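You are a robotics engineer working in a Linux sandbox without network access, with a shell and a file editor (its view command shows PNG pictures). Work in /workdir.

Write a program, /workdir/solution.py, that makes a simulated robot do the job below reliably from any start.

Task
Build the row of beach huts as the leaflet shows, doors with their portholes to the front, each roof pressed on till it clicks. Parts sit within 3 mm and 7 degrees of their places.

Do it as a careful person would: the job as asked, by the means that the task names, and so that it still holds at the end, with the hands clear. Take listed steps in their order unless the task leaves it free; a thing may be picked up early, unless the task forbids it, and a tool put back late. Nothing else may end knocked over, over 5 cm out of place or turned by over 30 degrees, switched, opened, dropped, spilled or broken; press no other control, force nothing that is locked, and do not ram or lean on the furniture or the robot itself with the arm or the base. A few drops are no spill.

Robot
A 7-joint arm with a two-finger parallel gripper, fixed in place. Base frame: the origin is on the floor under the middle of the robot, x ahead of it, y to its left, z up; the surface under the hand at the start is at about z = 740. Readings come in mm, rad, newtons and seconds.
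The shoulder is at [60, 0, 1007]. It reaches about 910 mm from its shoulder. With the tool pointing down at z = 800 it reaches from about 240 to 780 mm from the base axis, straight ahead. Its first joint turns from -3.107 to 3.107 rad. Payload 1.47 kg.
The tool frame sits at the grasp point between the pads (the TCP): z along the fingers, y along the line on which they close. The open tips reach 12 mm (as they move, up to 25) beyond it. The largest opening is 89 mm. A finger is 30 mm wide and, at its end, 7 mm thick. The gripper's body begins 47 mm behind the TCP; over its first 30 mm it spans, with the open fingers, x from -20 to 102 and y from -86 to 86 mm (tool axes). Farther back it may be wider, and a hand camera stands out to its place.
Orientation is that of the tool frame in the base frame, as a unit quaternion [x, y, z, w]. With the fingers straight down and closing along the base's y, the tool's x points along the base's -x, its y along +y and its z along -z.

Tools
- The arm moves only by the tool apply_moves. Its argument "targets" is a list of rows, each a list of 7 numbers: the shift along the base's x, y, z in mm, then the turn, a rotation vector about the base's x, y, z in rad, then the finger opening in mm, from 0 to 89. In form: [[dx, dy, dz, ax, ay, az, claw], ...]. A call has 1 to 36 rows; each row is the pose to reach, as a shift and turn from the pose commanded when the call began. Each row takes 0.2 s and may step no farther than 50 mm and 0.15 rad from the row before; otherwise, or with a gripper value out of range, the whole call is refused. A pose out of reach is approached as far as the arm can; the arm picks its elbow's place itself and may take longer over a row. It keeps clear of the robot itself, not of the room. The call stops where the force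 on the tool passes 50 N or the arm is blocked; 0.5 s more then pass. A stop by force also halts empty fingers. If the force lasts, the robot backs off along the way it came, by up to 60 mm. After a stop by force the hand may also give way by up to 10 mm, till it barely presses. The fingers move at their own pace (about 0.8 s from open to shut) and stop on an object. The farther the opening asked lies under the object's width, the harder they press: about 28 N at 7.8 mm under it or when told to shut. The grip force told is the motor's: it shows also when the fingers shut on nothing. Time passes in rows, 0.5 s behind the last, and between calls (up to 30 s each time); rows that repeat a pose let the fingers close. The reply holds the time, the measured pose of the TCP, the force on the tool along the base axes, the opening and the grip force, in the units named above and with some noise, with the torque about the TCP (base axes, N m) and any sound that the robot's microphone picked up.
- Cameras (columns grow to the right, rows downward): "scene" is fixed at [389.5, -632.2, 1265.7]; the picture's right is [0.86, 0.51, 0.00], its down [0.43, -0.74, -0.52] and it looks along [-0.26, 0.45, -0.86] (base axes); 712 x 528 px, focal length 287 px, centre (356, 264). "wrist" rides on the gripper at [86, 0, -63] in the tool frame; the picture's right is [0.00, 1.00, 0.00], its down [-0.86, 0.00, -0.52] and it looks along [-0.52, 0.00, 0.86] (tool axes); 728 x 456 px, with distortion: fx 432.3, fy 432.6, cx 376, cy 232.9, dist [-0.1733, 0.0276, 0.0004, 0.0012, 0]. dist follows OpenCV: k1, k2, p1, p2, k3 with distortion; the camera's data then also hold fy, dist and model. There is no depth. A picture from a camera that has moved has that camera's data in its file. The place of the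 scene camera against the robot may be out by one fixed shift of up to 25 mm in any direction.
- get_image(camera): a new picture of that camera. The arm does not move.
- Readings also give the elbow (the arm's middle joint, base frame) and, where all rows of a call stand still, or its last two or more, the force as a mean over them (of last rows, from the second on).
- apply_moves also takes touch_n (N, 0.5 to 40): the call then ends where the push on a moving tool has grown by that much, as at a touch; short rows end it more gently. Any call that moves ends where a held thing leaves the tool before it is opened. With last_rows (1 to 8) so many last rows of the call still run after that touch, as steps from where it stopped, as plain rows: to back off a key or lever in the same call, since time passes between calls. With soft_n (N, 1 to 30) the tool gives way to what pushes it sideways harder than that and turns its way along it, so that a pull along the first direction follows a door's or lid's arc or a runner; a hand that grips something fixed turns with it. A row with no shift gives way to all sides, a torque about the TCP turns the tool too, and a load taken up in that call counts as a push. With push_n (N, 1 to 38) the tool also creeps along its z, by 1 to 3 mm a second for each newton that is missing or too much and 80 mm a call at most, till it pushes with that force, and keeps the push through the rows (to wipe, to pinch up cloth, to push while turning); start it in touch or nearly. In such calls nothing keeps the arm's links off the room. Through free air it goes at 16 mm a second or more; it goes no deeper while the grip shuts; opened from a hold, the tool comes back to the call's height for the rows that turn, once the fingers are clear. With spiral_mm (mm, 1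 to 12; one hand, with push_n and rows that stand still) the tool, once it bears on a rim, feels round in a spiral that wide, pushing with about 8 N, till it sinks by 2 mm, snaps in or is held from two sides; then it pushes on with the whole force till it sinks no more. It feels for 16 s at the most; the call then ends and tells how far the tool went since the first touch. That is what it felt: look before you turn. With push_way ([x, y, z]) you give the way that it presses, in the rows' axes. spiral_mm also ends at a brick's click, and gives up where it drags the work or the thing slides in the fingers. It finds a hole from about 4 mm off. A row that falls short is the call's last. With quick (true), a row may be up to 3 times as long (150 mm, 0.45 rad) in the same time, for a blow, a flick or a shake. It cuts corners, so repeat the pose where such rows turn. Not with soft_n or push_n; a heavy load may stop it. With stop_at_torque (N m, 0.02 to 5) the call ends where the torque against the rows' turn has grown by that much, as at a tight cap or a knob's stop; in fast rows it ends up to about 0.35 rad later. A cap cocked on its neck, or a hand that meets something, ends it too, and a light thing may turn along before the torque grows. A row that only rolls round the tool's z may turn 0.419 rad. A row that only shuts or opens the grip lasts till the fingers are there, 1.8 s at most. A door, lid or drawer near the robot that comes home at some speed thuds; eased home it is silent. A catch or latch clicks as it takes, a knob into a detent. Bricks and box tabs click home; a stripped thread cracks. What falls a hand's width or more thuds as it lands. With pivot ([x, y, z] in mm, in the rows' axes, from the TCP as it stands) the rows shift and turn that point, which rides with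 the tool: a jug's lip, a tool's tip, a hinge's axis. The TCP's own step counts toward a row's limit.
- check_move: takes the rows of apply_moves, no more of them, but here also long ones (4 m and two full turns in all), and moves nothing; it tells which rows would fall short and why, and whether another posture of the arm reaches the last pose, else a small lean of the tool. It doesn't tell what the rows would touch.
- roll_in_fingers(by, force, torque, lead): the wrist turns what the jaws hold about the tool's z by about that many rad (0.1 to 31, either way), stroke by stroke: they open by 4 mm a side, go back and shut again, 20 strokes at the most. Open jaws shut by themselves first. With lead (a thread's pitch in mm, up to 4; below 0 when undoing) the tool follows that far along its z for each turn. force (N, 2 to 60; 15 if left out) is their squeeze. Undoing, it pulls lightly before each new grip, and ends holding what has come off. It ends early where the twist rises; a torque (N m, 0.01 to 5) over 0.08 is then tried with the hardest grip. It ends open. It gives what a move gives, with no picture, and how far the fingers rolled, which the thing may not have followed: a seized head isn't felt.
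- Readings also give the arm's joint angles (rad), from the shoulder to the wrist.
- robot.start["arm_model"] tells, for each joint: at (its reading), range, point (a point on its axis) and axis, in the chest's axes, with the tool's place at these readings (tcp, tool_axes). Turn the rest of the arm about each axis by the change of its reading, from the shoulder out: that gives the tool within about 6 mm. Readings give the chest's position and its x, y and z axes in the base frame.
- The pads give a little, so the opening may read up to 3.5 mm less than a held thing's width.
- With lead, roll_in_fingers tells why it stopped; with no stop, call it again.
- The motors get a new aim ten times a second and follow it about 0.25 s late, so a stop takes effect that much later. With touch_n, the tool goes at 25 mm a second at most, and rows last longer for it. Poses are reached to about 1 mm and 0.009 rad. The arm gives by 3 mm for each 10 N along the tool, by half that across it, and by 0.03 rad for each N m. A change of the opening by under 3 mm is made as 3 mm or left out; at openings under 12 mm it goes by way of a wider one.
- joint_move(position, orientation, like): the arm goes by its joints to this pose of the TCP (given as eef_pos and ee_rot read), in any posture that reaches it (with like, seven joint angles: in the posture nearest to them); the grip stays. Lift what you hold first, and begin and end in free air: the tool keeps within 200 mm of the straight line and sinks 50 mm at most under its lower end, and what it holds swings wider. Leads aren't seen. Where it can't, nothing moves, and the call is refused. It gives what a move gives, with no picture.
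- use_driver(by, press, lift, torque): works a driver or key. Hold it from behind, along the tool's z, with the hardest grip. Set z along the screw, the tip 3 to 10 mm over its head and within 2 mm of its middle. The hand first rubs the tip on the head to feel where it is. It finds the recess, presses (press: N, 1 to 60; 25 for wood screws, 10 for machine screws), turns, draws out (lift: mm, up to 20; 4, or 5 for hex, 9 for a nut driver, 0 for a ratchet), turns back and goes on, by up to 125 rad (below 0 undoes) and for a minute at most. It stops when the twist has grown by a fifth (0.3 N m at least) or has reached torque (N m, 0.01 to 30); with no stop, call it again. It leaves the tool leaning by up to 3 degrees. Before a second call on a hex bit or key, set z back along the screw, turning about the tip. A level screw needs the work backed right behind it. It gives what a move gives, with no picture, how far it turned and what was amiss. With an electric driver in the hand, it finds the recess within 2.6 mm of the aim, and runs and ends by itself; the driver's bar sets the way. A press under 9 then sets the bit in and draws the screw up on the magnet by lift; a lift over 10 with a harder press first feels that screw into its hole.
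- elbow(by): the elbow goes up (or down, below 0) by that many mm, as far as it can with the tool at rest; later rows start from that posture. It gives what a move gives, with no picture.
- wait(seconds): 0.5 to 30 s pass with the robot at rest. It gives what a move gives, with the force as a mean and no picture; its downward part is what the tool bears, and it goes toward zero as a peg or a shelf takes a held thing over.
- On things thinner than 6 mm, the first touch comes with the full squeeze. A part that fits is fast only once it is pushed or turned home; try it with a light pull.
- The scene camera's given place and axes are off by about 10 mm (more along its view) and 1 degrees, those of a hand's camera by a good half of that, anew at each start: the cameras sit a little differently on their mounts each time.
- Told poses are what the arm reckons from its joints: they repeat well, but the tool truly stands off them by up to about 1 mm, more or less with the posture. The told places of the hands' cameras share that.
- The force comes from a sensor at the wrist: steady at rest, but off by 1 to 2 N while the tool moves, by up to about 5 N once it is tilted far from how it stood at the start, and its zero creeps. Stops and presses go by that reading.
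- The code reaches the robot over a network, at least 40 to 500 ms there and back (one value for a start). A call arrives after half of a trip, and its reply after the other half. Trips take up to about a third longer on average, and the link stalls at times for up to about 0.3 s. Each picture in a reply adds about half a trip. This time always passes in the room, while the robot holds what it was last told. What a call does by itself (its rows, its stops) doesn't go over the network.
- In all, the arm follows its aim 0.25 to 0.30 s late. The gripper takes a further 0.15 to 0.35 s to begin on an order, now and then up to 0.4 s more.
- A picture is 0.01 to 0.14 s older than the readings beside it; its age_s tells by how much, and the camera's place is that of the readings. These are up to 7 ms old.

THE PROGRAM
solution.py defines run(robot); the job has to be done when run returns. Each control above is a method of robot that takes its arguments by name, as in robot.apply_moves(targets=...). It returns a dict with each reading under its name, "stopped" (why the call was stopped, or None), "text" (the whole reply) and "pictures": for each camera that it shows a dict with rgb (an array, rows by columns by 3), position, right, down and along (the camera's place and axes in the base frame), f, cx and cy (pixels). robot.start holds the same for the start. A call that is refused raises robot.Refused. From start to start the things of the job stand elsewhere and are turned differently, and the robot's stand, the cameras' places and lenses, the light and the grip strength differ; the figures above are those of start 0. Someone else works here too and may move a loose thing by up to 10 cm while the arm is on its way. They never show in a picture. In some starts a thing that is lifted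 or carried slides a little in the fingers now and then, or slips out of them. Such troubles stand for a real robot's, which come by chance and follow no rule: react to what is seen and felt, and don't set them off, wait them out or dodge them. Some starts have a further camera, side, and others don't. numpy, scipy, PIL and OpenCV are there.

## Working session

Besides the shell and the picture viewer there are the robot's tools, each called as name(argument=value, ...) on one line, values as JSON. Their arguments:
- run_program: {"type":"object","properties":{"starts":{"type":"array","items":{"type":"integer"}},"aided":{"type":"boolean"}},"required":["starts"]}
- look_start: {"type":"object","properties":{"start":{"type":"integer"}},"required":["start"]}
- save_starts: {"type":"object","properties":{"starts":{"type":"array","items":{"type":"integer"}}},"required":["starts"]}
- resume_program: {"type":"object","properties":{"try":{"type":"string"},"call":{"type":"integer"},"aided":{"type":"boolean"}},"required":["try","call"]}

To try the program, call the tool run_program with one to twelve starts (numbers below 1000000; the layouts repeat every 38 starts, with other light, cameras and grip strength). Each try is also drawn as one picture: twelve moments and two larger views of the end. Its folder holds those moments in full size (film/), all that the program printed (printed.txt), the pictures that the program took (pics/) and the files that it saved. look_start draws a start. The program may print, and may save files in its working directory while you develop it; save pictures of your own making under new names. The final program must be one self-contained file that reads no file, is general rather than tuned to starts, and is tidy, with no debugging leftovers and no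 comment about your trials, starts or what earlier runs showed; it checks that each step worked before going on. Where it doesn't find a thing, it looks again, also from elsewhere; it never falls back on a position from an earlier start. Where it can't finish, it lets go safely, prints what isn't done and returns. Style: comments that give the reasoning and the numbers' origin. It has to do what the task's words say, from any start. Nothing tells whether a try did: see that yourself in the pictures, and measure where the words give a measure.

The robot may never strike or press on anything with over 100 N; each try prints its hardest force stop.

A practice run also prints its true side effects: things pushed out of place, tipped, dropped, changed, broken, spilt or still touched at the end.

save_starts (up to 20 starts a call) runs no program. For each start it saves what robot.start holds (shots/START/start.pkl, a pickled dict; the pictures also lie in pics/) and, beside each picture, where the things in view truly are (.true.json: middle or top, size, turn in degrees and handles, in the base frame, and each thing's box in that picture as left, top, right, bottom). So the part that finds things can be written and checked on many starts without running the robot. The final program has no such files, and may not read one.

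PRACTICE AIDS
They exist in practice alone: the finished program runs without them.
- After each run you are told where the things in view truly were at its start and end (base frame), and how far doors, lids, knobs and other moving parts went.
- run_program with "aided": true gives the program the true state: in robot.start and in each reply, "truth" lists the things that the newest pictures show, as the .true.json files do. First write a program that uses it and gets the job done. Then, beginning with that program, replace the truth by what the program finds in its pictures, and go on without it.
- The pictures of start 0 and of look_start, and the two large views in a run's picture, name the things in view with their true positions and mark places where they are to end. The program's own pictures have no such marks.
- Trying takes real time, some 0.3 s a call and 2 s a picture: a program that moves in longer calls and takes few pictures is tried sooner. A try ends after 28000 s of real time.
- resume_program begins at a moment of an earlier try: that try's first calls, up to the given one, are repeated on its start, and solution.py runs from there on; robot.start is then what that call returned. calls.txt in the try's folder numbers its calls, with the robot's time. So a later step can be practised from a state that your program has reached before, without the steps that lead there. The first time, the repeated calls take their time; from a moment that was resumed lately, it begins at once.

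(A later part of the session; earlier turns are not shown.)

```bash
cd /workdir && cat src/i_build.py src/f_room.py
```

```text
# ----------------------------------------------------------------------------------------
# Handling a part
# ----------------------------------------------------------------------------------------


class Mishap(Exception):
    """A pick or a placing didn't go as planned; the text says what was seen or felt."""


def fit_held(held, tool, view, known):
    """The part in the hand as a view shows it, given its pose in the room if it has kept its place.

    Flat pads leave it free only to slide along them and to turn about the line on which they
    close. So an edge counts by how far these motions shift it, and the less likely a motion is
    (none, straight down, any), the better it has to fit.
    """
    evidence, view, side = Evidence(view, known), copy.copy(view), tool[:3, 1]
    # The part is in the hand's shade, in a light whose colour shows on the black fingers.
    black = PAINTS.index("black")
    light = np.median(view.tone(view.rgb[::2, ::2][evidence.paint == black]), 0) - PAINT_TONE[black]
    evidence.tint = light * np.float32((0.65, 0, 1)) - np.float32((0, 0, KINDS[held.kind].shade))
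    view.balance = view.balance + evidence.tint
    down = unit(side[2] * side - EZ + 0.01 * tool[:3, 2])
    axes = np.array([np.cross(side, down), side, down]).T

    def fit(P, aside, sink, turn, doubt):
        body = held.at(P)
        met = refine(body, [view], (), (aside, 0.5, sink, 0.005, turn, 0.005), (6, 4, 3), axes)
        motion, edges = body.edges
        weight = np.minimum(norm(motion[:, ::2] * (1, 1, 0.04)), 2) + 0.05
        slide, twist = (body.middle - held.middle) @ axes, norm(turn_between(held.T, body.T))
        doubt += 0.012 * (abs(slide[0]) + max(0, -slide[2])) + 0.1 * twist
        body.worth = weight @ edges / weight.sum() + 0.1 * judge(body, [evidence], met).likeness - doubt
        return body

    fits = [fit(held.T, 0.2, 0.2, 0.005, 0)]
    fits += [fit(shifted(held.T, s * down), 0.15, 2, 0.003, 0.07) for s in np.arange(1.5, 20, 2.5)]
    steps, tries = np.linspace(-12, 12, 13), []
    shifts = box(steps, [0], steps) @ axes.T
    for angle in range(-48, 49, 8):
        body = held.at(turned(held.T, angle * DEG * side, apply(tool, 15 * EZ)))
        score = evidence.score(body, shifts, held.shape.radius / 14)[0]
        score = score - 0.002 * abs(score.max()) * norm(shifts)
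        tries.append((score.max(), shifted(body.T, shifts[score.argmax()])))
    tries = [P for _, P in sorted(tries, key=lambda t: -t[0])[:3]]
    fits += [fit(P, 3, 3, 0.2, 0.17) for P in (held.T, *tries)]
    best = max(fits, key=lambda body: body.worth)
    log("    held", *(f"{((b.middle - held.middle) @ axes).round(1)} {turn_between(held.T, b.T) @ axes[:, 1] / DEG:.1f} {b.likeness:.1f} {b.worth:.2f}{'*' * (b is best)} |" for b in (max(g, key=lambda b: b.worth) for g in (fits[:1], fits[1:9], fits[9:]))), "SLID" * (best is not fits[0])) #D
    return best


class Hand:
    """Takes parts up and sets them down."""

    def __init__(self, room, survey):
        self.room, self.arm, self.survey = room, room.arm, survey
        self.trouble = None    # the place to look at if what is under way goes amiss
        self.origin = None     # the plan by which the held part was taken up

    def pick(self, plan):
        """Takes a part up; tells False if a close look shows that it calls for another plan."""
        room, arm, part, grasp, way = self.room, self.arm, plan.part, plan.grasp, plan.pick.way
        self.trouble, arm.claw = part.middle, OPEN
        # One view is across the fingers, and one along them from where they then go down.
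        across = plan.pick.T[:3, 1] * np.sign(np.cross(part.middle, plan.pick.T[:3, 1])[2])
        side = room.look_at(part.middle, heading(across), 190)
        arm.claw = plan.pick.opening
        if not room.travel(plan.pick.back(), plan.postures[0]):
            raise Mishap("the hand didn't get there")
        if abs(arm.opening - arm.claw) > 2:
            arm.grip(arm.claw)
        before = part.T
        if not self.survey.confirm(part, [view for view in (side, room.view()) if view]):
            raise Mishap("it isn't where it was")
        if KINDS[part.kind].round and not len(KINDS[part.kind].flats):    # its spin needn't be followed
            change = swing(before[:3, 2], part.T[:3, 2])
        else:
            change = turn_between(before, part.T)
        centre = apply(before, part.shape.middle)
        T = shifted(turned(plan.pick.T, change, centre), part.middle - centre)
        if norm(part.middle - centre) > 4 or norm(change) > 8 * DEG:
            return False
        arm.line(shifted(T, HOVER * way))
        if arm.creep(shifted(T, 4 * way), 25, 4) or arm.creep(T, 7):
            log("    short by", arm.T[:3, 3] - T[:3, 3], arm.force) #D
            if not arm.is_at(T, 2.5):
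                arm.line(shifted(T, HOVER * way), 10)
                raise Mishap("the fingers met something on the way down")
            arm.shift(0.6 * way)
        # 8 mm under the width gives the hardest grip, and a lost part then shows as a narrower opening.
        arm.grip(grasp.least - 4.4)
        log("    grip", arm.opening, grasp.width, arm.force, (arm.T[:3, 3] - T[:3, 3]).round(1)) #D
        if not grasp.least < arm.opening < grasp.width + 2.5:
            arm.grip(plan.pick.opening)
            arm.line(shifted(T, HOVER * way), 10)
            raise Mishap("the fingers didn't close on it")
        # The pads centre the part between them.
        room.loose.remove(part)
        self.origin = plan
        room.held = part.at(shifted(inverse(T) @ part.T, (inverse(arm.T) @ T)[:3, 3] * (1, 0, 1)))
        self.carry(arm.shift(14 * EZ, 5) or arm.shift((HOVER - 14) * EZ))
        return True

    def gripping(self):
        return self.room.held is not None and self.arm.opening > self.arm.claw + 2

    def carry(self, stopped):
        """Checks a move with a part in the hand."""
        room = self.room
        if not self.gripping():
            self.trouble = apply(self.arm.T, room.held.middle) * (1, 1, 0) + room.table * EZ
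            self.survey.missing.append(room.held)
            room.held = None
            raise Mishap("it slipped out of the fingers")
        if stopped:
            raise Mishap("the hand was stopped on its way")

    def planner(self, margin=0.0):
        held, arm = self.room.held, self.arm
        grasp = Grasp(inverse(held.T), round(arm.opening, 1), 0)
        return Planner(self.room, held.at(arm.T @ held.T), grasp, margin)

    def look(self):
        """Takes a view and notes how the part sits in the fingers; returns both."""
        room, view = self.room, self.room.view(show_held=True)
        held = fit_held(room.held.at(self.arm.T @ room.held.T), self.arm.T, view, room.bodies)
        room.held.T = inverse(self.arm.T) @ held.T
        return view, held

    def let_go(self, opening, way, P):
        """Opens the fingers and backs off; returns the part, which is expected to come to rest at P."""
        room, arm = self.room, self.arm
        part = room.held.at(P)
        arm.shift(0.5 * EZ)
        arm.grip(opening)
        room.held, self.trouble = None, part.middle
        room.loose.append(part)
        if not arm.shift(10 * way, 5):
            arm.shift((HOVER - 10) * way)
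        return part

    def lower(self, by):
        """Goes down by so much at most, till the part or the fingers touch."""
        arm = self.arm
        if not arm.creep(shifted(arm.aim, (12 - by) * EZ), 25):
            arm.creep(shifted(arm.aim, -12 * EZ))
        self.carry(None)

    def set_aside(self, plan):
        room, arm = self.room, self.arm
        self.carry(not room.travel(shifted(plan.place.T, 35 * EZ), plan.postures[1]))
        self.look()
        T = plan.goal @ inverse(room.held.T)
        if norm(turn_between(T, plan.place.T)) < 10 * DEG:
            self.carry(arm.line(shifted(T, (35 + plan.rise) * EZ)))
        self.lower(35 + 5 * (plan.rise == 0))
        part = self.let_go(plan.place.opening, plan.place.way, shifted(arm.T @ room.held.T, -plan.rise * EZ))
        if not self.survey.confirm(part, [room.view()]):
            raise Mishap("it didn't stay as it was set down")

    def free(self):
        """Sets down what is held: in the open if that can be done, else where it came from."""
        for attempt in (self._park, self._put_back):
            try:
                if self.room.held:
                    self.carry(None)
                    attempt()
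            except Mishap as mishap:
                print(f"While setting a part down: {mishap}.")
                log("    free:", mishap) #D

    def _park(self):
        self.arm.shift(40 * EZ, 10)
        self.look()
        plan = self.planner().aside()
        if plan:
            self.set_aside(plan)

    def _put_back(self):
        room, arm, plan = self.room, self.arm, self.origin
        if not room.travel(shifted(plan.pick.T, HOVER * EZ), plan.postures[0]):
            # In whatever attitude, the part is at least brought over the place where it lay.
            arm.shift(np.clip(room.table + 250 - arm.T[2, 3], 0, 250) * EZ)
            arm.shift((plan.part.middle - apply(arm.T, room.held.middle)) * (1, 1, 0))
        self.lower(apply(arm.T @ room.held.T, room.held.shape.all)[:, 2].min() - room.table + 3)
        self.let_go(plan.pick.opening, EZ, arm.T @ room.held.T)

    def insert(self, T, entry, ring, snap):
        """Lowers the held part by entry mm from its seat's mouth to T; tells whether it got there.

        Seats have about 0.5 mm of play, as much as the arm's scatter; so where the part comes
        down on the rim, it is lifted and tried again on a ring round the aim. snap is how far
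        short it may stop because the rest is to be pressed.
        """
        arm = self.arm
        for tap in [np.zeros(3)] + [0.7 * ring * level(2.4 * i) for i in range(3 + 3 * ring)]:
            here = shifted(T, tap)
            self.carry(arm.line(shifted(here, (entry + 2.5) * EZ), 8))
            arm.creep(shifted(here, max(entry - 6, -1.5) * EZ), touch=4)
            self.carry(None)
            log(f"    tap {(tap @ T[:3, :3])[:2].round(1)} left {(arm.T - T)[2, 3]:.1f} of {entry:.1f}", arm.force, ((arm.T - here)[:3, 3] * (1, 1, 0) @ T[:3, :3])[:2].round(1)) #D
            if (arm.T - T)[2, 3] < max(entry - 2.5, 1.0) and self._push_home(here, entry, snap):
                return True
        return False

    def _push_home(self, T, entry, snap):
        """Takes a part that has entered on to T; tells whether it got there.

        Chamfers and the arm's give let it sink by 3.5 mm even on the rim, so only below that is
        it pushed harder.
        """
        arm, entered = self.arm, entry - min(entry - snap - 1, 4)
        if 5 < (arm.T - T)[2, 3] < entered:
            arm.creep(shifted(T, 2 * EZ), 12, 5)
        for touch, low, high in ((6, snap + 0.5, entry), (12, snap + 1.5, entered)):
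            if low < (arm.T - T)[2, 3] < high:
                arm.creep(shifted(T, -1.5 * EZ), touch=touch)
                log(f"    in: left {arm.T[2, 3] - T[2, 3]:.1f}", arm.force) #D
        self.carry(None)
        return (arm.T - T)[2, 3] < min(snap + 2.5, entered)

    def press(self, roof):
        """Presses a roof on with the finger tips on its ridge, since it would slide between the pads.

        Push fits take up to 35 N. Tells whether it clicked.
        """
        room, arm = self.room, self.arm
        ridge = roof.T[:3, 1] * np.sign(roof.T[:3, 1] @ arm.T[:3, 1])
        for turn in (-90, 90):
            T = pose(apply(roof.T, (22 + tip_reach(20)) * EZ), pointing_down(heading(ridge) + turn * DEG))
            postures = arm.kinematics.postures(T)
            arm.claw, clicks = 20, arm.clicks
            if postures and room.travel(shifted(T, 25 * EZ), postures[0][1]):
                break
        else:
            return False
        if not arm.creep(shifted(T, 9 * EZ), 25):
            arm.creep(shifted(T, -2 * EZ))
        log("    ridge at", (arm.T - T)[2, 3].round(1), end=" ") #D
        for force in (18, 28, 38, 38):
            if arm.clicks == clicks and (arm.T - T)[2, 3] < 5.5:
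                arm.press(force)
                log("pressed", force, (arm.T - T)[:3, 3].round(1), (turn_between(T, arm.T) / DEG).round(1), arm.force, end=" ") #D
        arm.line(shifted(T, 30 * EZ), 6)
        log() #D
        return arm.clicks > clicks

# ----------------------------------------------------------------------------------------
# The room: what stands where, and getting about in it
# ----------------------------------------------------------------------------------------


def clearance(solids, bodies, cap=12.0):
    """The least gap between bodies and each set of balls in solids, told up to cap."""
    flat = solids.reshape(-1, 4)
    gap = np.full(len(flat), cap)
    low, high = (flat[:, :3] - flat[:, 3:]).min(0) - cap, (flat[:, :3] + flat[:, 3:]).max(0) + cap
    for body in bodies:
        corners = apply(body.T, body.shape.all)
        a, b = corners.min(0), corners.max(0)
        if (a < high).all() and (b > low).all():
            near = np.flatnonzero((abs(flat[:, :3] - (a + b) / 2) - (b - a) / 2).max(1) < flat[:, 3] + cap)
            gap[near] = np.minimum(gap[near], body.distance(flat[near, :3]) - flat[near, 3])
    return gap.reshape(solids.shape[:-1]).min(-1)


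LOG = [] #D
class Room:
    """The things as they were last seen, and the arm among them."""

    def __init__(self, robot):
        self.arm = Arm(robot)
        self.table = 740.0    # its height as the task tells it, until it has been felt
        self.balance = None
        self.beach = self.leaflet = None
        self.trays, self.loose, self.built = [], [], []
        self.held = None      # a Body, posed in the tool's frame
        self.shunned = []     # tool poses from plans that went amiss

    @property
    def furniture(self):
        return [b for b in (self.beach, self.leaflet, *self.trays) if b]

    @property
    def bodies(self):
        return self.furniture + self.built + self.loose

    def on_beach(self, part):
        """Whether a part lies on the beach or against it."""
        return (abs(apply(inverse(self.beach.T), part.middle)[:2]) < (175, 100)).all()

    def view(self, show_held=False):
        """A new picture from the wrist camera; what the hand holds is masked unless it is asked for."""
        arm = self.arm
        picture = arm.picture()
        balance = table_tone(picture)
        if self.balance is None:
            self.balance = balance
        view = View(picture, (0, 0, 4.7) if self.balance is None else self.balance, arm.mount)
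        view.own_balance = balance
        view.blinds = [Body("finger", FINGER, arm.T @ T) for T in finger_poses(arm.opening)]
        if self.held and not show_held:
            view.blinds.append(self.held.at(arm.T @ self.held.T))
        LOG.append((cv2.imencode(".jpg", view.rgb.astype(np.uint8), (1, 97))[1], {k: x for k, x in view.__dict__.items() if k not in ("rgb", "blinds")}, [b.T for b in view.blinds[:2]], arm.T, CALLS[0], [(b.kind, b.colour, b.T) for b in self.bodies], self.held and (self.held.kind, self.held.colour, self.held.T))) #D
        return view

    def move_beach(self, T):
        """Notes that the beach stands at T, and what is built on it with it."""
        change, self.beach.T = T @ inverse(self.beach.T), T
        for body in self.built:
            body.T = change @ body.T

    def ground(self, part):
        """Lifts a part out of the table or a tray, into which a fit may have sunk it a little."""
        corners, floor = apply(part.T, part.shape.all), self.table
        low = corners[corners[:, 2].argmin()]
        for tray in self.trays:
            if (abs(apply(inverse(tray.T), low)) < (133, 128, 3)).all():
                floor = tray.T[2, 3]
        part.T = shifted(part.T, max(0, floor - low[2]) * EZ)

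    def load(self):
        """Balls round the hand and what it holds, in the tool's frame."""
        hand = hand_balls(round(self.arm.opening))
        hand = np.vstack([hand[hand[:, 3] == 0][::7] + (0, 0, 0, 3), hand[hand[:, 3] > 0]])
        if self.held is None:
            return hand
        return np.vstack([hand, balls(apply(self.held.T, self.held.shape.skin[::15]), 3)])

    def room_at(self, poses, load, joints=(), cap=30.0):
        """The least gap between anything and the load at these poses, or the arm at these joints."""
        solid = np.vstack([moved(T, load) for T in poses] + [self.arm.kinematics.forearm(q) for q in joints])
        return min(clearance(solid, self.bodies, cap), (solid[:, 2] - solid[:, 3]).min() - self.table)

    def travel(self, T, q):
        """Takes the tool to T, a pose in free air, in the posture q; tells whether it got there."""
        arm, load = self.arm, self.load()
        way = self._low_way(T, q, load)
        if way:
            if arm.follow(way, 45):
                return False
            if arm.is_at(T):
                return True
            log("    low way fell short", arm.joints, q) #D
        # joint_move may sink by 50 mm, so it is begun and ended that far over the things.
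        ceiling = 50 + max(apply(b.T, b.shape.all)[:, 2].max() for b in self.bodies if b is not self.leaflet)

        def raised(P):
            solid = moved(P, load)
            return shifted(P, max(0, ceiling - (solid[:, 2] - solid[:, 3]).min()) * EZ)

        if raised(arm.T)[2, 3] > arm.T[2, 3] + 3:
            above, _ = arm.kinematics.draw_in([raised(arm.T)], [arm.joints])
            log("    no raise", arm.joints) if above is None else None #D
            if above is None or arm.follow([shifted(arm.aim, 15 * EZ), above[0]]):
                return False
        for stops in self._routes(raised(T), q, load):
            stopped = next(filter(None, (arm.jump(*stop) for stop in stops)), None)
            if stopped != NO_WAY:
                return not (stopped or arm.follow([shifted(T, min(15, max(0, (arm.T - T)[2, 3])) * EZ), T]))
        log("    no route", arm.joints, q, T[:3, 3]) #D
        return False

    def _low_way(self, T, q, load):
        """Poses that lead to T 20 mm over the things with the elbow as it is; None if that won't do."""
        arm, kinematics = self.arm, self.arm.kinematics
        (end,), (margin,) = kinematics.solve(T, [np.r_[q[:2], arm.joints[2], q[3:]]])
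        change = abs(end - arm.joints)
        if margin < 0.12 or change[4] > 1.2:
            return None
        count = 3 + int(max(norm(T[:3, 3] - arm.T[:3, 3]) / 35, change.max() / 0.12))
        line = np.linspace(arm.joints, end, count)
        arc, least = kinematics.forward(line)[0], min(21, self.room_at([arm.T, T], load)) - 1
        arc[0], arc[-1] = arm.T, T
        # The straight way is tried before the joints' own arc, since it stays over the table.
        for free, lift in itertools.product((0, 2), (None, 0, 20, 40, 70, 100)):
            poses = arc.copy()
            poses[:, free:3, 3] = np.linspace(arm.T[free:3, 3], T[free:3, 3], count)
            if lift is not None:
                poses[:, 2, 3] = max(arm.T[2, 3], T[2, 3]) + lift
            way, joints = kinematics.draw_in(poses, line)
            if way is None or abs(np.diff(joints, axis=0)).max() > 0.4 or self.room_at([], load, joints[::3]) < 12:
                continue
            legs = [*np.linspace(arm.T, way[0], 4), *np.linspace(way[-1], T, 4)]
            if self.room_at(way, load) > (least if lift is None else 20) and self.room_at(legs, load) > least / 2:
                # A pose given twice keeps its corner from being cut.
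                return [*way[1:], T] if lift is None else [way[0], *way, way[-1], T]
        return None

    def _routes(self, T, q, load):
        """Lists of (pose, joints) that lead to T clear of the leaflet, the most direct first."""
        arm, kinematics = self.arm, self.arm.kinematics

        def stop(P, like, radius=np.inf, lift=0):
            out = (P[:3, 3] - kinematics.shoulder) * (1, 1, 0)
            poses, joints = kinematics.draw_in([shifted(P, lift * EZ - max(0, norm(out) - radius) * unit(out))], [like])
            return poses is not None and (poses[0], joints[0])

        # Drawing in takes the hand off the table, where a part that slips is lost; so it comes last.
        end = stop(T, q)
        for first, last, *detour in ((0, 0), (1, 0, 560), (0, 1, 560), (1, 1, 560), (1, 1, 560, 90),
                                     (1, 0, 450), (0, 1, 450), (1, 1, 450, 90), (1, 1, 330, 90)):
            stops = [stop(arm.T, arm.joints, *detour)] * first + [stop(T, q, *detour)] * last + [end]
            if all(stops):
                joints = [arm.joints] + [s[1] for s in stops]
                way = np.vstack([np.linspace(a, b, 14)[1:] for a, b in zip(joints, joints[1:])])
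                ends = min(self.room_at([P], load, [j]) for P, j in (end, (arm.T, arm.joints)))
                if self.room_at(kinematics.forward(way)[0], load, way[::3]) > min(25, ends - 5):
                    yield stops

    def look_at(self, point, yaw, distance, lean=0.0):
        """A view of a point towards about that yaw, or None; the tool leans out where reach is short."""
        load, options = self.load(), []
        across = np.cross(unit((point - self.arm.kinematics.shoulder) * (1, 1, 0)), EZ)
        for turn, tilt in itertools.product((0, 15, -15, 30, -30, 50, -50), (0, 12, 24, 36, -12)):
            R = pose(turn=tilt * DEG * across) @ pose(turn=pointing_down(yaw + turn * DEG)) @ pose(turn=-lean * EY)
            options.append((abs(turn) / 30 + abs(tilt) / 15, (R @ CAMERA)[:3, :3]))
        found = []
        for cost, R in sorted(options, key=lambda o: o[0]):
            if found and cost > min(f[0] for f in found):
                break
            for back in range(0, 100, 20):
                T = pose(point - (distance + back) * R[:, 2], R) @ inverse(CAMERA)
                if self.room_at([T], load) > 20:
                    found += [(cost + back / 50 + c, T, q) for c, q in self.arm.kinematics.postures(T)[:1]
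                              if self.room_at([], load, [q]) > 20]
                    break
        for _, T, q in sorted(found, key=lambda f: f[0])[:2]:
            if self.travel(T, q):
                return self.view()
        return None
```

```bash
cd /workdir && cat src/b_kit.py | sed -n 60,228p
```

```text
              ("hole", box(both(12.5, -95), both(5.5, -47), (0, 0.05))),
              ("hole", box(both(5.5, 115), both(5.5, -47), (0, 0.05))),
              ("hole", lathe([(3.4, 0), (3.4, 0.05)], 16, (45, -47, 0))),
              ("brown", lathe([(6.7, 0), (6.7, 11.2), (5.7, 12.2)], 24, (-22, -47, 0)))]
    return solids + [("wood", chamfered(both(21.5, x), (26.6, 53.7), 0, 6.6, 1.2)) for x in HUT_X]


def hut_solids(colour):
    solids = [(colour, box(both(22), (22, 26), (0, 52)))]
    solids += [("white", box(both(3, x), (26, 26.3), (0, 52))) for x in (-14, 0, 14)]
    for s in (-1, 1):
        solids += [(colour, box((22 * s, 26 * s), both(26), (0, 52))),
                   (colour, box((13 * s, 22 * s), (-26, -23.2), (0, 51.6))),
                   (colour, box((16 * s, 22 * s), (-17.2, -14.2), (0, 51.6))),
                   (colour, box((16 * s, 22 * s), (13.8, 16.8), (0, 51.6))),
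                   ("white", box((13 * s, 17 * s), (-26.3, -26), (0, 52)))]
        solids += [("white", box((26 * s, 26.3 * s), both(3, y), (0, 52))) for y in (-14, 0, 14)]
    return solids


def door_solids(colour):
    def disc(radius, proud):
        return facing(lathe([(radius, 2.5), (radius, 2.5 + proud)], 20), -EY) + 35 * EZ
    return [(colour, box(both(21.5), both(2.5), (0, 51))),
            ("white", disc(7.5, 0.05)), ("slate", disc(5, 0.1))]


def roof_solids():
    slopes = [("slate", np.vstack([box([x * s], both(28.9), (z, z + 0.08)) for x, z in ((30.4, 2.3), (7, 22.3))]))
              for s in (-1, 1)]
    return [("white", np.vstack([box(both(30.4), both(28.9), (0, 2.3)), box(both(7), both(28.9), [22.3])])),
            *slopes, ("white", chamfered(both(21.5), both(13.5), 0, -7, 1.2))]


def finial_solids():
    return [("wood", peg(3, 12)),
            ("white", lathe([(6.5, 0), (6.5, 9.1), (3.7, 12.1)])),
            ("white", lathe([(3.7, 12.1), (4.8, 16.4), (1.1, 28)], 20))]


def parasol_solids():
    canopy = [(0, 33), (20, 33), (20, 41), (12, 47.5), (0, 51)]
    return [("wood", peg(3, 10)), ("white", lathe([(6, 0), (6, 3)], 20)),
            ("white", lathe([(3, 3), (3, 33)], 16))] + [
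        (("white", "orange")[i % 2], sector(canopy, 30 * DEG * i, 30 * DEG * (i + 1), 3))
        for i in range(12)]


def buoy_solids():
    tube = [(12.5 + 5 * math.cos(a), 5 + 5 * math.sin(a)) for a in np.arange(12) * 30 * DEG]
    return [(("red", "white")[i // 2 % 2], sector(tube, 22.5 * DEG * i, 22.5 * DEG * (i + 1), 1))
            for i in range(16)]


def boat_solids():
    def plan(outline, zs):
        return np.array([(x, s * y, z) for x, y in outline for s in (-1, 1) for z in zs])
    hull = [(-29.35, 10.8), (-1.65, 13.3), (6.15, 11.6), (29.35, 0.6)]
    deck = [(-26.75, 8.8), (-1.65, 11.1), (5.65, 9.5), (22.85, 0.5)]
    return [("blue", plan(hull, (-0.3, 14.4))), ("brown", plan(deck, (14.4, 14.45))),
            *(("white", box(both(2.6, x), both(11.3), (14.4, 15.2))) for x in (-15.15, 2.85)),
            ("wood", chamfered(both(12), both(5), 0, -8, 1))]


def gull_solids():
    body = facing(lathe([(1.5, -8.5), (4.3, -6.3), (5.8, -1), (4.8, 5), (0.8, 14.5)], 12), EX) + 36 * EZ
    wings = [*box([3], both(6), (36.5, 39)), (-0.5, 0, 42), (7, 0, 41.3), (15, 0, 38.5), *box([-1], both(3), [40.5])]
    return [("brown", chamfered(both(5), both(5), 0, -8, 1)), ("brown", box(both(7), both(7), (0, 30.3))),
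            ("white", body), ("grey", np.array(wings)), ("white", ball(4.2, (-5.6, 0, 43.8))),
            ("yellow", facing(lathe([(1.4, 9), (0.3, 12.5)], 8), -EX) + 43.5 * EZ)]


def tray_solids():
    return [("wood", box(both(135), both(130), (-8, 0))), ("felt", box(both(127.3), both(122.3), (0, 0.05)))]


def rack_solids():
    return [("wood", box((-109.7, 105), (-102.3, -78.4), (0, 12))),
            ("wood", box((-115, 50.3), (-36.3, -13.7), (0, 14))),
            *(("wood", box((-115, 15), both(9.2, y), (0, 12))) for y in (40.1, 100.1))]


# The leaflet is an A3 sheet on an easel; SHEET is its frame in the easel's, whose origin is on the table.
SHEET = pose((0, 0, 6), -30 * DEG * EX)


def sheet_solids():
    return [("white", apply(SHEET, box(both(210), (0, 2), (0, 297))))]


def easel_solids():
    return [("white", np.vstack([apply(SHEET, box(both(218), [-3], (-4, 302))), box(both(218), [200], [0])]))]


# The share of each paint in a picture of the bare work place.
GROUND = {"table": 0.3, "felt": 0.3, "wood": 0.15, "sand": 0.05, "plank": 0.05, "black": 0.1, "hole": 0.05}

COLOURS = ("red", "yellow", "green", "blue")
UPRIGHT = (0, 0, 0)


class Hold:
    """Two opposite faces to take a part by, given as the block between their patches."""

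    def __init__(self, axis, *spans):
        self.axis, self.width = np.eye(3)[axis], float(np.ptp(spans[axis]))
        self.patch = box(*(np.linspace(*span, 13) if i != axis and np.ptp(span) else [np.mean(span)]
                           for i, span in enumerate(spans)))


class Kind:
    """What is known of one kind of part.

    key: the paint that gives it away ("" for its own colour), and that patch's width in mm.
    proof: the least likeness and share of edges met that count as finding it; about two thirds
    of what a true fit gives.
    depth: how far it goes into or over its seat; drop: how much of that it may slide by itself.
    holds: the best first; a round part is given one, which stands for all round it.
    rests: the leans (rotation vectors in degrees) in which it lies on a face of its hull; mishaps:
    more such, looked for only when it has been dropped or isn't found otherwise.
    folds: how many turns about its own z look alike.
    shade: how much darker it looks between the fingers (in lightness, see tones).
    flats: for what looks round but is a polygon to the touch, the directions of its sides.
    """

    def __init__(self, solids, key, proof, depth, drop, holds, rests=(), mishaps=(), folds=1, shade=0.3, flats=()):
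        self.solids, self.key, self.proof, self.depth, self.drop = solids, key, proof, depth, drop
        self.holds, self.folds, self.shade, self.flats, self.round = holds, folds, shade, flats, folds > 2
        self.rests, self.mishaps = [UPRIGHT, *rests], list(mishaps)


ROLLED, PITCHED = [(90, 0, 0), (-90, 0, 0)], [(0, 90, 0), (0, -90, 0)]
KINDS = {
    "hut": Kind(hut_solids, ("", 40), (0.4, 0.25), 6.6, 0,
                [Hold(0, both(26.3), both(24), (28, 52)), Hold(1, both(24), both(26.3), (28, 52))],
                mishaps=ROLLED + PITCHED),
    "door": Kind(door_solids, ("", 14), (0.8, 0.28), 52, 34,
                 [Hold(1, both(20), both(2.5), (40, 51)), Hold(0, both(21.5), both(2.5), (42, 48))],
                 mishaps=ROLLED + PITCHED),
    "parasol": Kind(parasol_solids, ("orange", 28), (0.8, 0.33), 10, 4, [Hold(0, both(20), [0], (33, 41))],
                    [(70, 0, 0), (90, 0, 0)], [(141, 0, 0), (164, 0, 0)], 6),
    "boat": Kind(boat_solids, ("blue", 20), (0.8, 0.32), 8, 3,
                 [Hold(0, both(29.35), [0], (2.5, 14.4)), Hold(1, both(4, -1.65), both(13.3), (2.5, 14.4)),
                  Hold(2, both(11), both(4), (-8, 15.2))],
                 [(37, 0, 0), (-37, 0, 0), *ROLLED, (180, 0, 0)], [(0, -90, 0)]),
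    "buoy": Kind(buoy_solids, ("red", 26), (0.8, 0.33), 12.2, 5, [Hold(0, both(16.2), [0], (4, 6))],
                 folds=4, flats=np.arange(22.5, 360, 45)),
    "roof": Kind(roof_solids, ("white", 24), (-0.2, 0.35), 7, 0,
                 [Hold(1, both(10), both(28.5), (2, 20)), Hold(2, both(6), both(12), (-7, 22.2))],
                 [], [(90, 0, 0), (0, 139, 0), (180, 0, 0)], 2),
    "gull": Kind(gull_solids, ("white", 9), (0.8, 0.21), 8, 3,
                 [Hold(1, both(6), both(7), (14, 30)), Hold(0, both(7), both(6), (6, 26))],
                 ROLLED + [(0, -86, 0), (0, 78, 0)], shade=0.8),
    "finial": Kind(finial_solids, ("white", 9), (-0.6, 0.28), 12, 6, [Hold(0, both(6.5), [0], (2.5, 9))],
                   [(90, 0, 0)], folds=24, shade=1.0),
}


def kit():
    """One model of each part, in the order in which they are looked for: the plainest first."""
    parts = []
    for name, kind in KINDS.items():
        if kind.key[0]:
            parts += [Body(name, Shape(kind.solids()))] * (4 if name in ("roof", "finial") else 1)
        else:
            parts += [Body(name, Shape(kind.solids(colour)), colour=colour) for colour in COLOURS]
    return parts
```

```bash
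cd /workdir && cat src/e_arm.py
```

```text
# ----------------------------------------------------------------------------------------
# The arm: its joints, the room that it takes up, and its moves
# ----------------------------------------------------------------------------------------

# The wrist camera's nominal place on the tool, from the robot's description.
CAMERA = pose((86.4, 0, -63.4), Rotation.from_matrix(
    np.array([[0, 1, 0], [-0.856, 0, -0.517], [-0.517, 0, 0.856]]).T).as_matrix())
OPEN = 89.0
NO_WAY = "no way there"

# A finger, 30 by 7 mm at its end: its tip at the origin, the pad's face in the plane y = 0.
FINGER = Shape([("black", box(both(15), (0, 7), (-40, 0))),
                ("black", box(both(8), (0, 13.6), (-40, -8.3)))], 3.0)


def tip_reach(opening):
    """How far the finger tips stand beyond the TCP: the fingers swing on a parallel linkage."""
    return float(np.interp(opening, (14, 25, 40, 55, 70, 89), (25.2, 25.0, 24.1, 22.0, 18.9, 12.1)))


def finger_poses(opening):
    return [pose(turn=a * EZ) @ pose((0, opening / 2, tip_reach(opening))) for a in (0, math.pi)]


def balls(centres, radius):
    return np.c_[centres, np.full(len(centres), radius)]


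def filled(xs, ys, zs, radius):
    """Balls that fill a block."""
    spans = [np.linspace(a + 0.65 * radius, b - 0.65 * radius, math.ceil((b - a) / radius) - 1)
             for a, b in (xs, ys, zs)]
    return balls(box(*spans), radius)


def moved(T, solid):
    return np.c_[apply(T, solid[:, :3]), solid[:, 3]]


# The gripper's body, the camera and the wrist, after the robot's description and its pictures.
HAND_BODY = np.vstack([
    filled(both(21), both(51), (-100, -47), 12), filled(both(32), both(51), (-160, -90), 18),
    filled((-54, -25), both(16), (-113, -80), 10), filled((73, 108), both(14), (-100, -55), 10),
    filled((30, 108), both(16), (-165, -95), 14), balls(np.linspace(-165 * EZ, -280 * EZ, 7), 43)])


@functools.lru_cache(None)
def hand_balls(opening):
    """The hand as rows of (x, y, z, radius) in the tool frame."""
    tip, elbow = tip_reach(opening), 48 + 0.36 * opening
    link = np.linspace((0, opening / 2 + 6, tip - 44), (0, elbow, tip - 64), 7)
    link = np.vstack([link, np.linspace(link[-1], (0, 45, -85), 5)])
    fingers = [balls(apply(T, FINGER.skin), 0) for T in finger_poses(opening)]
    return np.vstack([*fingers, balls(link, 10), balls(link * (1, -1, 1), 10), HAND_BODY])


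def pointing_down(yaw):
    """Tool axes with the fingers straight down and the camera looking towards yaw."""
    return np.array([-level(yaw), level(yaw + math.pi / 2), -EZ]).T


class Kinematics:
    """The joints as robot.start tells them."""

    def __init__(self, start):
        model = start["arm_model"]
        chest = pose(start["chest position"], np.array(start["chest axes"]).T)
        self.zero = np.array(model["at"])
        self.low, self.high = np.array(model["range"]).T
        # Where its elbow or its wrist would be stretched straight, the arm swings the elbow down and round.
        self.low[[3, 5]] = 0.35
        self.points = apply(chest, model["point"])
        self.axes = unit(np.array(model["axis"]) @ chest[:3, :3].T)
        self.tool = chest @ pose(model["tcp"], Rotation.from_matrix(np.array(model["tool_axes"]).T).as_matrix())
        self.shoulder = self.points[0]

    def forward(self, q):
        """For rows of joint angles: the tool's poses, and each joint's point and axis."""
        T, points, axes = np.tile(np.eye(4), (len(q), 1, 1)), [], []
        for point, axis, angle in zip(self.points, self.axes, (q - self.zero).T[..., None, None]):
            points.append(T[:, :3, :3] @ point + T[:, :3, 3])
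            axes.append(T[:, :3, :3] @ axis)
            K = np.cross(np.eye(3), axis)
            T[:, :3, :3] = T[:, :3, :3] @ (np.eye(3) + np.sin(angle) * K + (1 - np.cos(angle)) * (K @ K))
            T[:, :3, 3] = points[-1] - T[:, :3, :3] @ point
        return T @ self.tool, np.stack(points, 1), np.stack(axes, 1)

    def solve(self, T, q):
        """Takes rows of joint angles to the pose T, or each to its own.

        Returns them with their least distance from a joint limit, below 0 where T isn't reached.
        The elbow's swivel is stiff: it moves much only where the upper arm stands upright and must.
        """
        q, ease = np.array(q, float), np.array([1, 1, 0.3, 1, 1, 1, 1])
        for _ in range(22):
            tool, points, axes = self.forward(q)
            miss = np.c_[(T[..., :3, 3] - tool[:, :3, 3]) / 300, Rotation.from_matrix(
                T[..., :3, :3] @ tool[:, :3, :3].transpose(0, 2, 1)).as_rotvec()]
            if norm(miss).max() < 1e-4:
                break
            J = np.concatenate([np.cross(axes, tool[:, None, :3, 3] - points) / 300, axes], 2) * ease[:, None]
            step = np.linalg.solve(J @ J.transpose(0, 2, 1) + 1e-3 * np.eye(7), J @ miss[..., None])[..., 0] * ease
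            q += step / np.maximum(1, abs(step).max(1) / 0.6)[:, None]
            q[:, 3] = np.clip(q[:, 3], 0.2, 2.85)    # neither folded flat nor stretched straight
        q = (q + math.pi) % (2 * math.pi) - math.pi
        return q, np.where(norm(miss) < 2e-3, np.minimum(q - self.low, self.high - q).min(1), -1)

    def draw_in(self, poses, like):
        """The poses, each drawn in as far as a bent elbow demands, and their joints; or two Nones."""
        poses = np.array(poses)
        for _ in range(8):
            joints, margin = self.solve(poses, like)
            short = (margin < 0) | (joints[:, 3] < 0.5)
            if not short.any():
                return poses, joints
            poses[short, :2, 3] -= 12 * unit(poses[short, :2, 3] - self.shoulder[:2])
        return None, None

    def postures(self, T):
        """Joint angles that reach T with room to spare, as (cost, angles), the plainest first."""
        wrist = apply(T, -247 * EZ) - self.shoulder
        if norm(wrist) > 725:    # the last joints sit 247 mm behind the TCP, and the arm reaches no farther
            return []
        swivels = (0, 0.3, -0.3, 0.6, -0.6, 0.9, -0.9)
        wrists = [(0, 1.3)] + [(1.3, 1.2), (-1.3, 1.2), (2.5, 1), (-2.5, 1)] * int(T[2, 2] > -0.8)
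        q, margin = self.solve(T, [(heading(wrist) - 0.6 * s, 0.3, s, 1.3, roll, bend, 0)
                                   for s in swivels for roll, bend in wrists])
        cost = abs(q[:, 2]) + 0.2 * abs(q[:, 4]) + 6 * np.maximum(0, 0.35 - margin)
        return [(cost[i], q[i]) for i in cost.argsort() if margin[i] > 0.1]

    def forearm(self, q):
        """Balls round the links from the elbow to the wrist."""
        points = self.forward(q[None])[1][0]
        return balls(np.vstack([np.linspace(points[3], points[5], 9),
                                np.linspace(points[5], points[6], 4)]), 58)


class Arm:
    """The robot's controls, with the newest readings kept.

    T is the tool's pose as the wrist camera's data tell it, since all things are measured by
    that camera; the tool's own reading stands off it by up to a millimetre. The arm comes to rest
    within half a millimetre of its aim, now on this side and now on that, so moves are reckoned
    from the aim, which follows the readings only slowly.
    """

    def __init__(self, robot):
        self.robot, self.kinematics = robot, Kinematics(robot.start)
        self.claw = OPEN
        self.mount = np.eye(4)    # from the wrist camera's told place to its true one
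        self.offset = np.zeros(3)
        self.clicks = 0
        self._note(robot.start)
        self.aim = self.T

    def _note(self, reply):
        self.T = pose(reply["eef_pos"] + self.offset, Rotation.from_quat(reply["ee_rot"]).as_matrix())
        self.joints, self.opening = np.array(reply["joint angles"]), reply["gripper_width"]
        self.force = np.array(reply["force"])
        self.clicks += bool(re.search("heard:.*(snap|click)", reply["text"]))
        if "heard" in reply["text"] or (reply["stopped"] and "as was asked" not in reply["stopped"]): log("    !", reply["stopped"], re.findall("heard:.*", reply["text"]), self.force, self.opening, CALLS[0]) #D
        return reply["stopped"]

    def _reckon(self, aim):
        if not self.is_at(aim, 2.5):
            self.aim = self.T
        elif norm(self.force) > 2.5:    # a contact holds the tool off its aim
            self.aim = aim
        else:
            self.aim = shifted(turned(aim, 0.25 * turn_between(aim, self.T), aim[:3, 3]),
                               0.25 * (self.T - aim)[:3, 3])

    def rows(self, poses, **options):
        """Runs one row for each pose; tells why the call was stopped, or None."""
        start = self.aim
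        steps = [np.r_[(T - start)[:3, 3], turn_between(start, T), self.claw].tolist() for T in poses]
        stopped, aim = self._note(self.robot.apply_moves(targets=steps, **options)), poses[-1]
        if stopped or "push_n" in options:    # the aim stays on its line, as far along as the tool got
            along = unit((aim - start)[:3, 3]) if stopped else start[:3, 2]
            aim = shifted(aim, along * (along @ (self.T - aim)[:3, 3]))
        self._reckon(aim)
        return stopped

    def follow(self, poses, pace=35.0, **options):
        """Goes straight from pose to pose, by pace mm a row at most; tells why it was stopped, or None."""
        way = [self.aim]
        for T in poses:
            last = way[-1]
            step = np.r_[(T - last)[:3, 3], turn_between(last, T)]
            count = math.ceil(max(norm(step[:3]) / pace, norm(step[3:]) / 0.13, 1))
            way += [shifted(turned(last, s * step[3:], last[:3, 3]), s * step[:3])
                    for s in np.arange(1, count + 1) / count]
        way = way[1:] + way[-1:] * (0 if options else 2)    # two rows more let the arm settle
        while way:
            # A call's turns are rotation vectors, which must stay short of half a turn.
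            batch = list(itertools.takewhile(lambda T: norm(turn_between(self.aim, T)) < 2.6, way[:36]))
            stopped = self.rows(batch, **options)
            way = way[len(batch):]
            if stopped or not self.is_at(batch[-1], 2.5) and way:
                return stopped or "fell short"
        return None

    def line(self, T, pace=35.0):
        return self.follow([T], pace)

    def shift(self, by, pace=35.0):
        return self.line(shifted(self.aim, by), pace)

    def creep(self, T, speed=3.5, touch=3.0):
        """Goes to T at so many mm a second, but stops at a touch; tells whether there was one."""
        return bool(self.follow([T], 0.2 * speed, touch_n=touch))

    def press(self, force):
        self.rows([self.aim] * 8, push_n=force, soft_n=2)

    def jump(self, T, q, splits=1):
        """Goes to T by the joints; tells why it didn't get there, or None."""
        try:
            stopped = self._note(self.robot.joint_move(
                position=(T[:3, 3] - self.offset).tolist(), like=q.tolist(),
                orientation=Rotation.from_matrix(T[:3, :3]).as_quat().tolist()))
        except self.robot.Refused:
            log("    refused", splits, self.joints, q) #D
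            if not splits:
                return NO_WAY
            # A move that swings far off the straight line is refused; its halves swing less.
            middle = (self.joints + q) / 2
            return self.jump(self.kinematics.forward(middle[None])[0][0], middle, 0) or self.jump(T, q, 0)
        self._reckon(T)
        return stopped or (None if self.is_at(T, 8) else NO_WAY)

    def is_at(self, T, within=4.0):
        return norm((self.T - T)[:3, 3]) < within and norm(turn_between(self.T, T)) < 0.01 * within

    def grip(self, claw):
        self.claw = float(np.clip(claw, 0, OPEN))
        self.rows([self.aim] * 3)

    def picture(self):
        picture = self.robot.get_image(camera="wrist")["pictures"]["wrist"]
        T = camera_pose(picture) @ inverse(CAMERA)
        change = (T - self.T)[:3, 3]
        self.T, self.aim, self.offset = T, shifted(self.aim, change), self.offset + change
        return picture
```

run_program(starts=[147,148,149,150,151])

```text
start 147: the program ran to its end; ended at 1485 s after 615 calls; force stops 0; side effects: none; picture: runs/027_start147/film.png
truly, at the start (base frame, mm): model beach middle [390.0, -394.0, 756.0], turned -131.0 degrees; red beach hut middle [513.0, -186.0, 774.0], turned -139.0 degrees; yellow hut door middle [223.0, -548.0, 775.0], turned -135.0 degrees; finial middle [204.0, -723.0, 760.0], turned 54.0 degrees; yellow beach hut middle [588.0, -4.0, 774.0], turned -139.0 degrees; blue hut door middle [265.0, -590.0, 775.0], turned -135.0 degrees; finial middle [122.0, -651.0, 768.0], turned 156.0 degrees; green beach hut middle [455.0, -121.0, 774.0], turned -139.0 degrees; red hut door middle [173.0, -598.0, 775.0], turned -135.0 degrees; finial middle [151.0, -574.0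, 768.0], turned 137.0 degrees; blue beach hut middle [521.0, -63.0, 774.0], turned -139.0 degrees; green hut door middle [216.0, -640.0, 775.0], turned -135.0 degrees; finial middle [156.0, -641.0, 768.0], turned 72.0 degrees; rowing boat middle [-71.0, -581.0, 751.0], turned 125.0 degrees; gull post middle [-6.0, -666.0, 768.0], turned 70.0 degrees; parasol middle [-11.0, -550.0, 778.0], turned 57.0 degrees
truly, at the end (base frame, mm): model beach middle [390.0, -394.0, 756.0], turned -131.0 degrees; red beach hut middle [493.0, -336.0, 786.0], turned -131.0 degrees; yellow hut door middle [477.0, -323.0, 785.0], turned -131.0 degrees; finial middle [493.0, -336.0, 843.0], turned 111.0 degrees; yellow beach hut middle [445.0, -392.0, 786.0], turned -131.0 degrees; blue hut door middle [429.0, -379.0, 785.0], turned -130.0 degrees; finial middle [347.0, -504.0, 843.0], turned -152.0 degrees; green beach hut middle [396.0, -448.0, 786.0], turned -131.0 degrees; red hut door middle [381.0, -435.0, 785.0], turned -131.0 degrees; finial middle [445.0, -392.0, 843.0], turned 173.0 degrees; blue beach hut middle [347.0, -503.0, 786.0], turned -131.0 degrees; green hut door middle [332.0, -490.0, 785.0], turned -131.0 degrees; finial middle [397.0, -448.0, 843.0], turned 63.0 degrees; rowing boat middle [417.0, -291.0, 764.0], turned -131.0 degrees; gull post middle [277.0, -452.0, 779.0], turned -131.0 degrees; parasol middle [325.0, -397.0, 780.0], turned 109.0 degrees
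The row of beach huts is built.

start 148: the program ran to its end; ended at 1420 s after 611 calls; force stops 0; side effects: none; picture: runs/027_start148/film.png
truly, at the start (base frame, mm): model beach middle [447.0, 0.0, 756.0], turned -99.0 degrees; red beach hut middle [456.0, 250.0, 774.0], turned -157.0 degrees; yellow hut door middle [495.0, -230.0, 775.0], turned -90.0 degrees; yellow beach hut middle [382.0, 447.0, 774.0], turned -93.0 degrees; blue hut door middle [555.0, -230.0, 775.0], turned -90.0 degrees; green beach hut middle [373.0, 271.0, 774.0], turned -93.0 degrees; red hut door middle [495.0, -300.0, 775.0], turned -90.0 degrees; blue beach hut middle [378.0, 359.0, 774.0], turned -93.0 degrees; green hut door middle [555.0, -300.0, 775.0], turned -90.0 degrees; rowing boat middle [300.0, -368.0, 751.0], turned -27.0 degrees; gull post middle [314.0, -269.0, 768.0], turned -57.0 degrees; parasol middle [442.0, -479.0, 770.0], turned 142.0 degrees; lifebuoy middle [371.0, -512.0, 745.0], turned 116.0 degrees; hut roof middle [472.0, 351.0, 762.0], turned 66.0 degrees; hut roof middle [542.0, 449.0, 762.0], turned -27.0 degrees; hut roof middle [565.0, 352.0, 762.0], turned -43.0 degrees
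truly, at the end (base frame, mm): model beach middle [447.0, 0.0, 756.0], turned -99.0 degrees; red beach hut middle [503.0, 104.0, 786.0], turned -99.0 degrees; yellow hut door middle [483.0, 107.0, 785.0], turned -99.0 degrees; finial middle [503.0, 104.0, 843.0], turned 17.0 degrees; yellow beach hut middle [492.0, 31.0, 786.0], turned -99.0 degrees; blue hut door middle [472.0, 34.0, 785.0], turned -98.0 degrees; finial middle [492.0, 31.0, 843.0], turned 166.0 degrees; green beach hut middle [481.0, -43.0, 786.0], turned -98.0 degrees; red hut door middle [461.0, -40.0, 785.0], turned -98.0 degrees; finial middle [481.0, -43.0, 843.0], turned -141.0 degrees; blue beach hut middle [470.0, -116.0, 786.0], turned -99.0 degrees; green hut door middle [450.0, -112.0, 785.0], turned -99.0 degrees; finial middle [470.0, -115.0, 843.0], turned 54.0 degrees; rowing boat middle [415.0, 101.0, 764.0], turned -99.0 degrees; gull post middle [383.0, -110.0, 779.0], turned -99.0 degrees; parasol middle [394.0, -37.0, 780.0], turned -158.0 degrees
The row of beach huts is built.

start 149: the program ran to its end; ended at 1379 s after 610 calls; force stops 0; side effects: none; picture: runs/027_start149/film.png
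truly, at the start (base frame, mm): model beach middle [364.0, 377.0, 756.0], turned -40.0 degrees; red beach hut middle [197.0, 535.0, 774.0], turned -48.0 degrees; yellow hut door middle [559.0, 216.0, 775.0], turned -49.0 degrees; finial middle [522.0, 212.0, 768.0], turned -167.0 degrees; yellow beach hut middle [14.0, 608.0, 774.0], turned -48.0 degrees; blue hut door middle [604.0, 255.0, 775.0], turned -49.0 degrees; finial middle [602.0, 128.0, 768.0], turned 79.0 degrees; green beach hut middle [132.0, 477.0, 774.0], turned -48.0 degrees; red hut door middle [606.0, 163.0, 775.0], turned -49.0 degrees; finial middle [656.0, 135.0, 768.0], turned -66.0 degrees; blue beach hut middle [73.0, 543.0, 774.0], turned -48.0 degrees; green hut door middle [651.0, 203.0, 775.0], turned -49.0 degrees; finial middle [590.0, 83.0, 770.0], turned -49.0 degrees; rowing boat middle [287.0, 205.0, 751.0], turned 130.0 degrees; gull post middle [554.0, 72.0, 776.0], turned 72.0 degrees; parasol middle [772.0, 88.0, 770.0], turned -121.0 degrees
truly, at the end (base frame, mm): model beach middle [364.0, 377.0, 756.0], turned -40.0 degrees; red beach hut middle [305.0, 479.0, 786.0], turned -40.0 degrees; yellow hut door middle [292.0, 464.0, 785.0], turned -40.0 degrees; finial middle [362.0, 432.0, 843.0], turned -151.0 degrees; yellow beach hut middle [361.0, 432.0, 786.0], turned -40.0 degrees; blue hut door middle [348.0, 417.0, 785.0], turned -40.0 degrees; finial middle [474.0, 336.0, 843.0], turned 150.0 degrees; green beach hut middle [418.0, 384.0, 786.0], turned -40.0 degrees; red hut door middle [404.0, 369.0, 785.0], turned -40.0 degrees; finial middle [418.0, 384.0, 843.0], turned -55.0 degrees; blue beach hut middle [474.0, 336.0, 786.0], turned -40.0 degrees;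 green hut door middle [462.0, 321.0, 785.0], turned -40.0 degrees; finial middle [305.0, 479.0, 843.0], turned 8.0 degrees; rowing boat middle [260.0, 403.0, 764.0], turned -40.0 degrees; gull post middle [423.0, 265.0, 779.0], turned -41.0 degrees; parasol middle [367.0, 313.0, 780.0], turned -100.0 degrees
The row of beach huts is built.

start 150: the program ran to its end; ended at 1560 s after 692 calls; force stops 0; side effects: none; picture: runs/027_start150/film.png
truly, at the start (base frame, mm): model beach middle [408.0, -342.0, 756.0], turned -137.0 degrees; red beach hut middle [574.0, -164.0, 774.0], turned -133.0 degrees; yellow hut door middle [258.0, -513.0, 775.0], turned -135.0 degrees; yellow beach hut middle [631.0, 24.0, 774.0], turned -133.0 degrees; blue hut door middle [300.0, -555.0, 775.0], turned -135.0 degrees; finial middle [179.0, -614.0, 768.0], turned -53.0 degrees; green beach hut middle [511.0, -105.0, 774.0], turned -133.0 degrees; red hut door middle [208.0, -562.0, 775.0], turned -135.0 degrees; finial middle [184.0, -545.0, 768.0], turned 48.0 degrees; blue beach hut middle [571.0, -40.0, 774.0], turned -133.0 degrees; green hut door middle [251.0, -605.0, 775.0], turned -135.0 degrees; finial middle [149.0, -576.0, 768.0], turned -149.0 degrees; rowing boat middle [-54.0, -587.0, 751.0], turned 147.0 degrees; gull post middle [56.0, -639.0, 768.0], turned 156.0 degrees; parasol middle [123.0, -704.0, 770.0], turned 134.0 degrees; lifebuoy middle [224.0, -660.0, 753.0], turned -46.0 degrees
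truly, at the end (base frame, mm): model beach middle [408.0, -342.0, 756.0], turned -137.0 degrees; red beach hut middle [517.0, -297.0, 786.0], turned -137.0 degrees; yellow hut door middle [503.0, -282.0, 785.0], turned -137.0 degrees; finial middle [517.0, -297.0, 843.0], turned -39.0 degrees; yellow beach hut middle [463.0, -346.0, 786.0], turned -137.0 degrees; blue hut door middle [450.0, -331.0, 785.0], turned -137.0 degrees; finial middle [354.0, -447.0, 843.0], turned -26.0 degrees; green beach hut middle [408.0, -397.0, 786.0], turned -137.0 degrees; red hut door middle [395.0, -382.0, 785.0], turned -137.0 degrees; finial middle [462.0, -346.0, 843.0], turned 150.0 degrees; blue beach hut middle [354.0, -447.0, 786.0], turned -137.0 degrees; green hut door middle [340.0, -432.0, 785.0], turned -137.0 degrees; finial middle [408.0, -397.0, 843.0], turned -108.0 degrees; rowing boat middle [447.0, -243.0, 764.0], turned -138.0 degrees; gull post middle [289.0, -388.0, 779.0], turned -137.0 degrees; parasol middle [343.0, -338.0, 780.0], turned 103.0 degrees
buoy: it slipped out of the fingers.
boat: the hand didn't get there.
boat: the hand didn't get there.
boat: the hand was stopped on its way.
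The row of beach huts is built.

start 151: the program ran to its end; ended at 1469 s after 591 calls; force stops 0; side effects: none; picture: runs/027_start151/film.png
truly, at the start (base frame, mm): model beach middle [449.0, -385.0, 756.0], turned -136.0 degrees; red beach hut middle [568.0, -166.0, 774.0], turned -135.0 degrees; yellow hut door middle [270.0, -522.0, 775.0], turned -137.0 degrees; finial middle [32.0, -477.0, 760.0], turned 19.0 degrees; yellow beach hut middle [632.0, 20.0, 774.0], turned -135.0 degrees; blue hut door middle [310.0, -566.0, 775.0], turned -137.0 degrees; finial middle [186.0, -481.0, 768.0], turned -38.0 degrees; green beach hut middle [509.0, -114.0, 774.0], turned 90.0 degrees; red hut door middle [218.0, -570.0, 775.0], turned -137.0 degrees; finial middle [188.0, -549.0, 768.0], turned -98.0 degrees; blue beach hut middle [570.0, -42.0, 774.0], turned -135.0 degrees; green hut door middle [259.0, -614.0, 775.0], turned -137.0 degrees; finial middle [178.0, -607.0, 768.0], turned 12.0 degrees; rowing boat middle [171.0, -436.0, 764.0], turned -137.0 degrees; gull post middle [53.0, -612.0, 776.0], turned -159.0 degrees; parasol middle [256.0, -681.0, 770.0], turned 79.0 degrees
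truly, at the end (base frame, mm): model beach middle [449.0, -385.0, 756.0], turned -136.0 degrees; red beach hut middle [557.0, -337.0, 786.0], turned -136.0 degrees; yellow hut door middle [543.0, -323.0, 785.0], turned -136.0 degrees; finial middle [556.0, -337.0, 843.0], turned 60.0 degrees; yellow beach hut middle [503.0, -388.0, 786.0], turned -136.0 degrees; blue hut door middle [490.0, -373.0, 785.0], turned -137.0 degrees; finial middle [504.0, -388.0, 843.0], turned -4.0 degrees; green beach hut middle [450.0, -439.0, 786.0], turned -136.0 degrees; red hut door middle [436.0, -425.0, 785.0], turned -136.0 degrees; finial middle [450.0, -439.0, 843.0], turned -57.0 degrees; blue beach hut middle [396.0, -490.0, 786.0], turned -136.0 degrees; green hut door middle [382.0, -476.0, 785.0], turned -135.0 degrees; finial middle [396.0, -491.0, 843.0], turned 50.0 degrees; rowing boat middle [485.0, -285.0, 764.0], turned -136.0 degrees; gull post middle [331.0, -432.0, 779.0], turned -137.0 degrees; parasol middle [385.0, -382.0, 780.0], turned 44.0 degrees
The row of beach huts is built.
```

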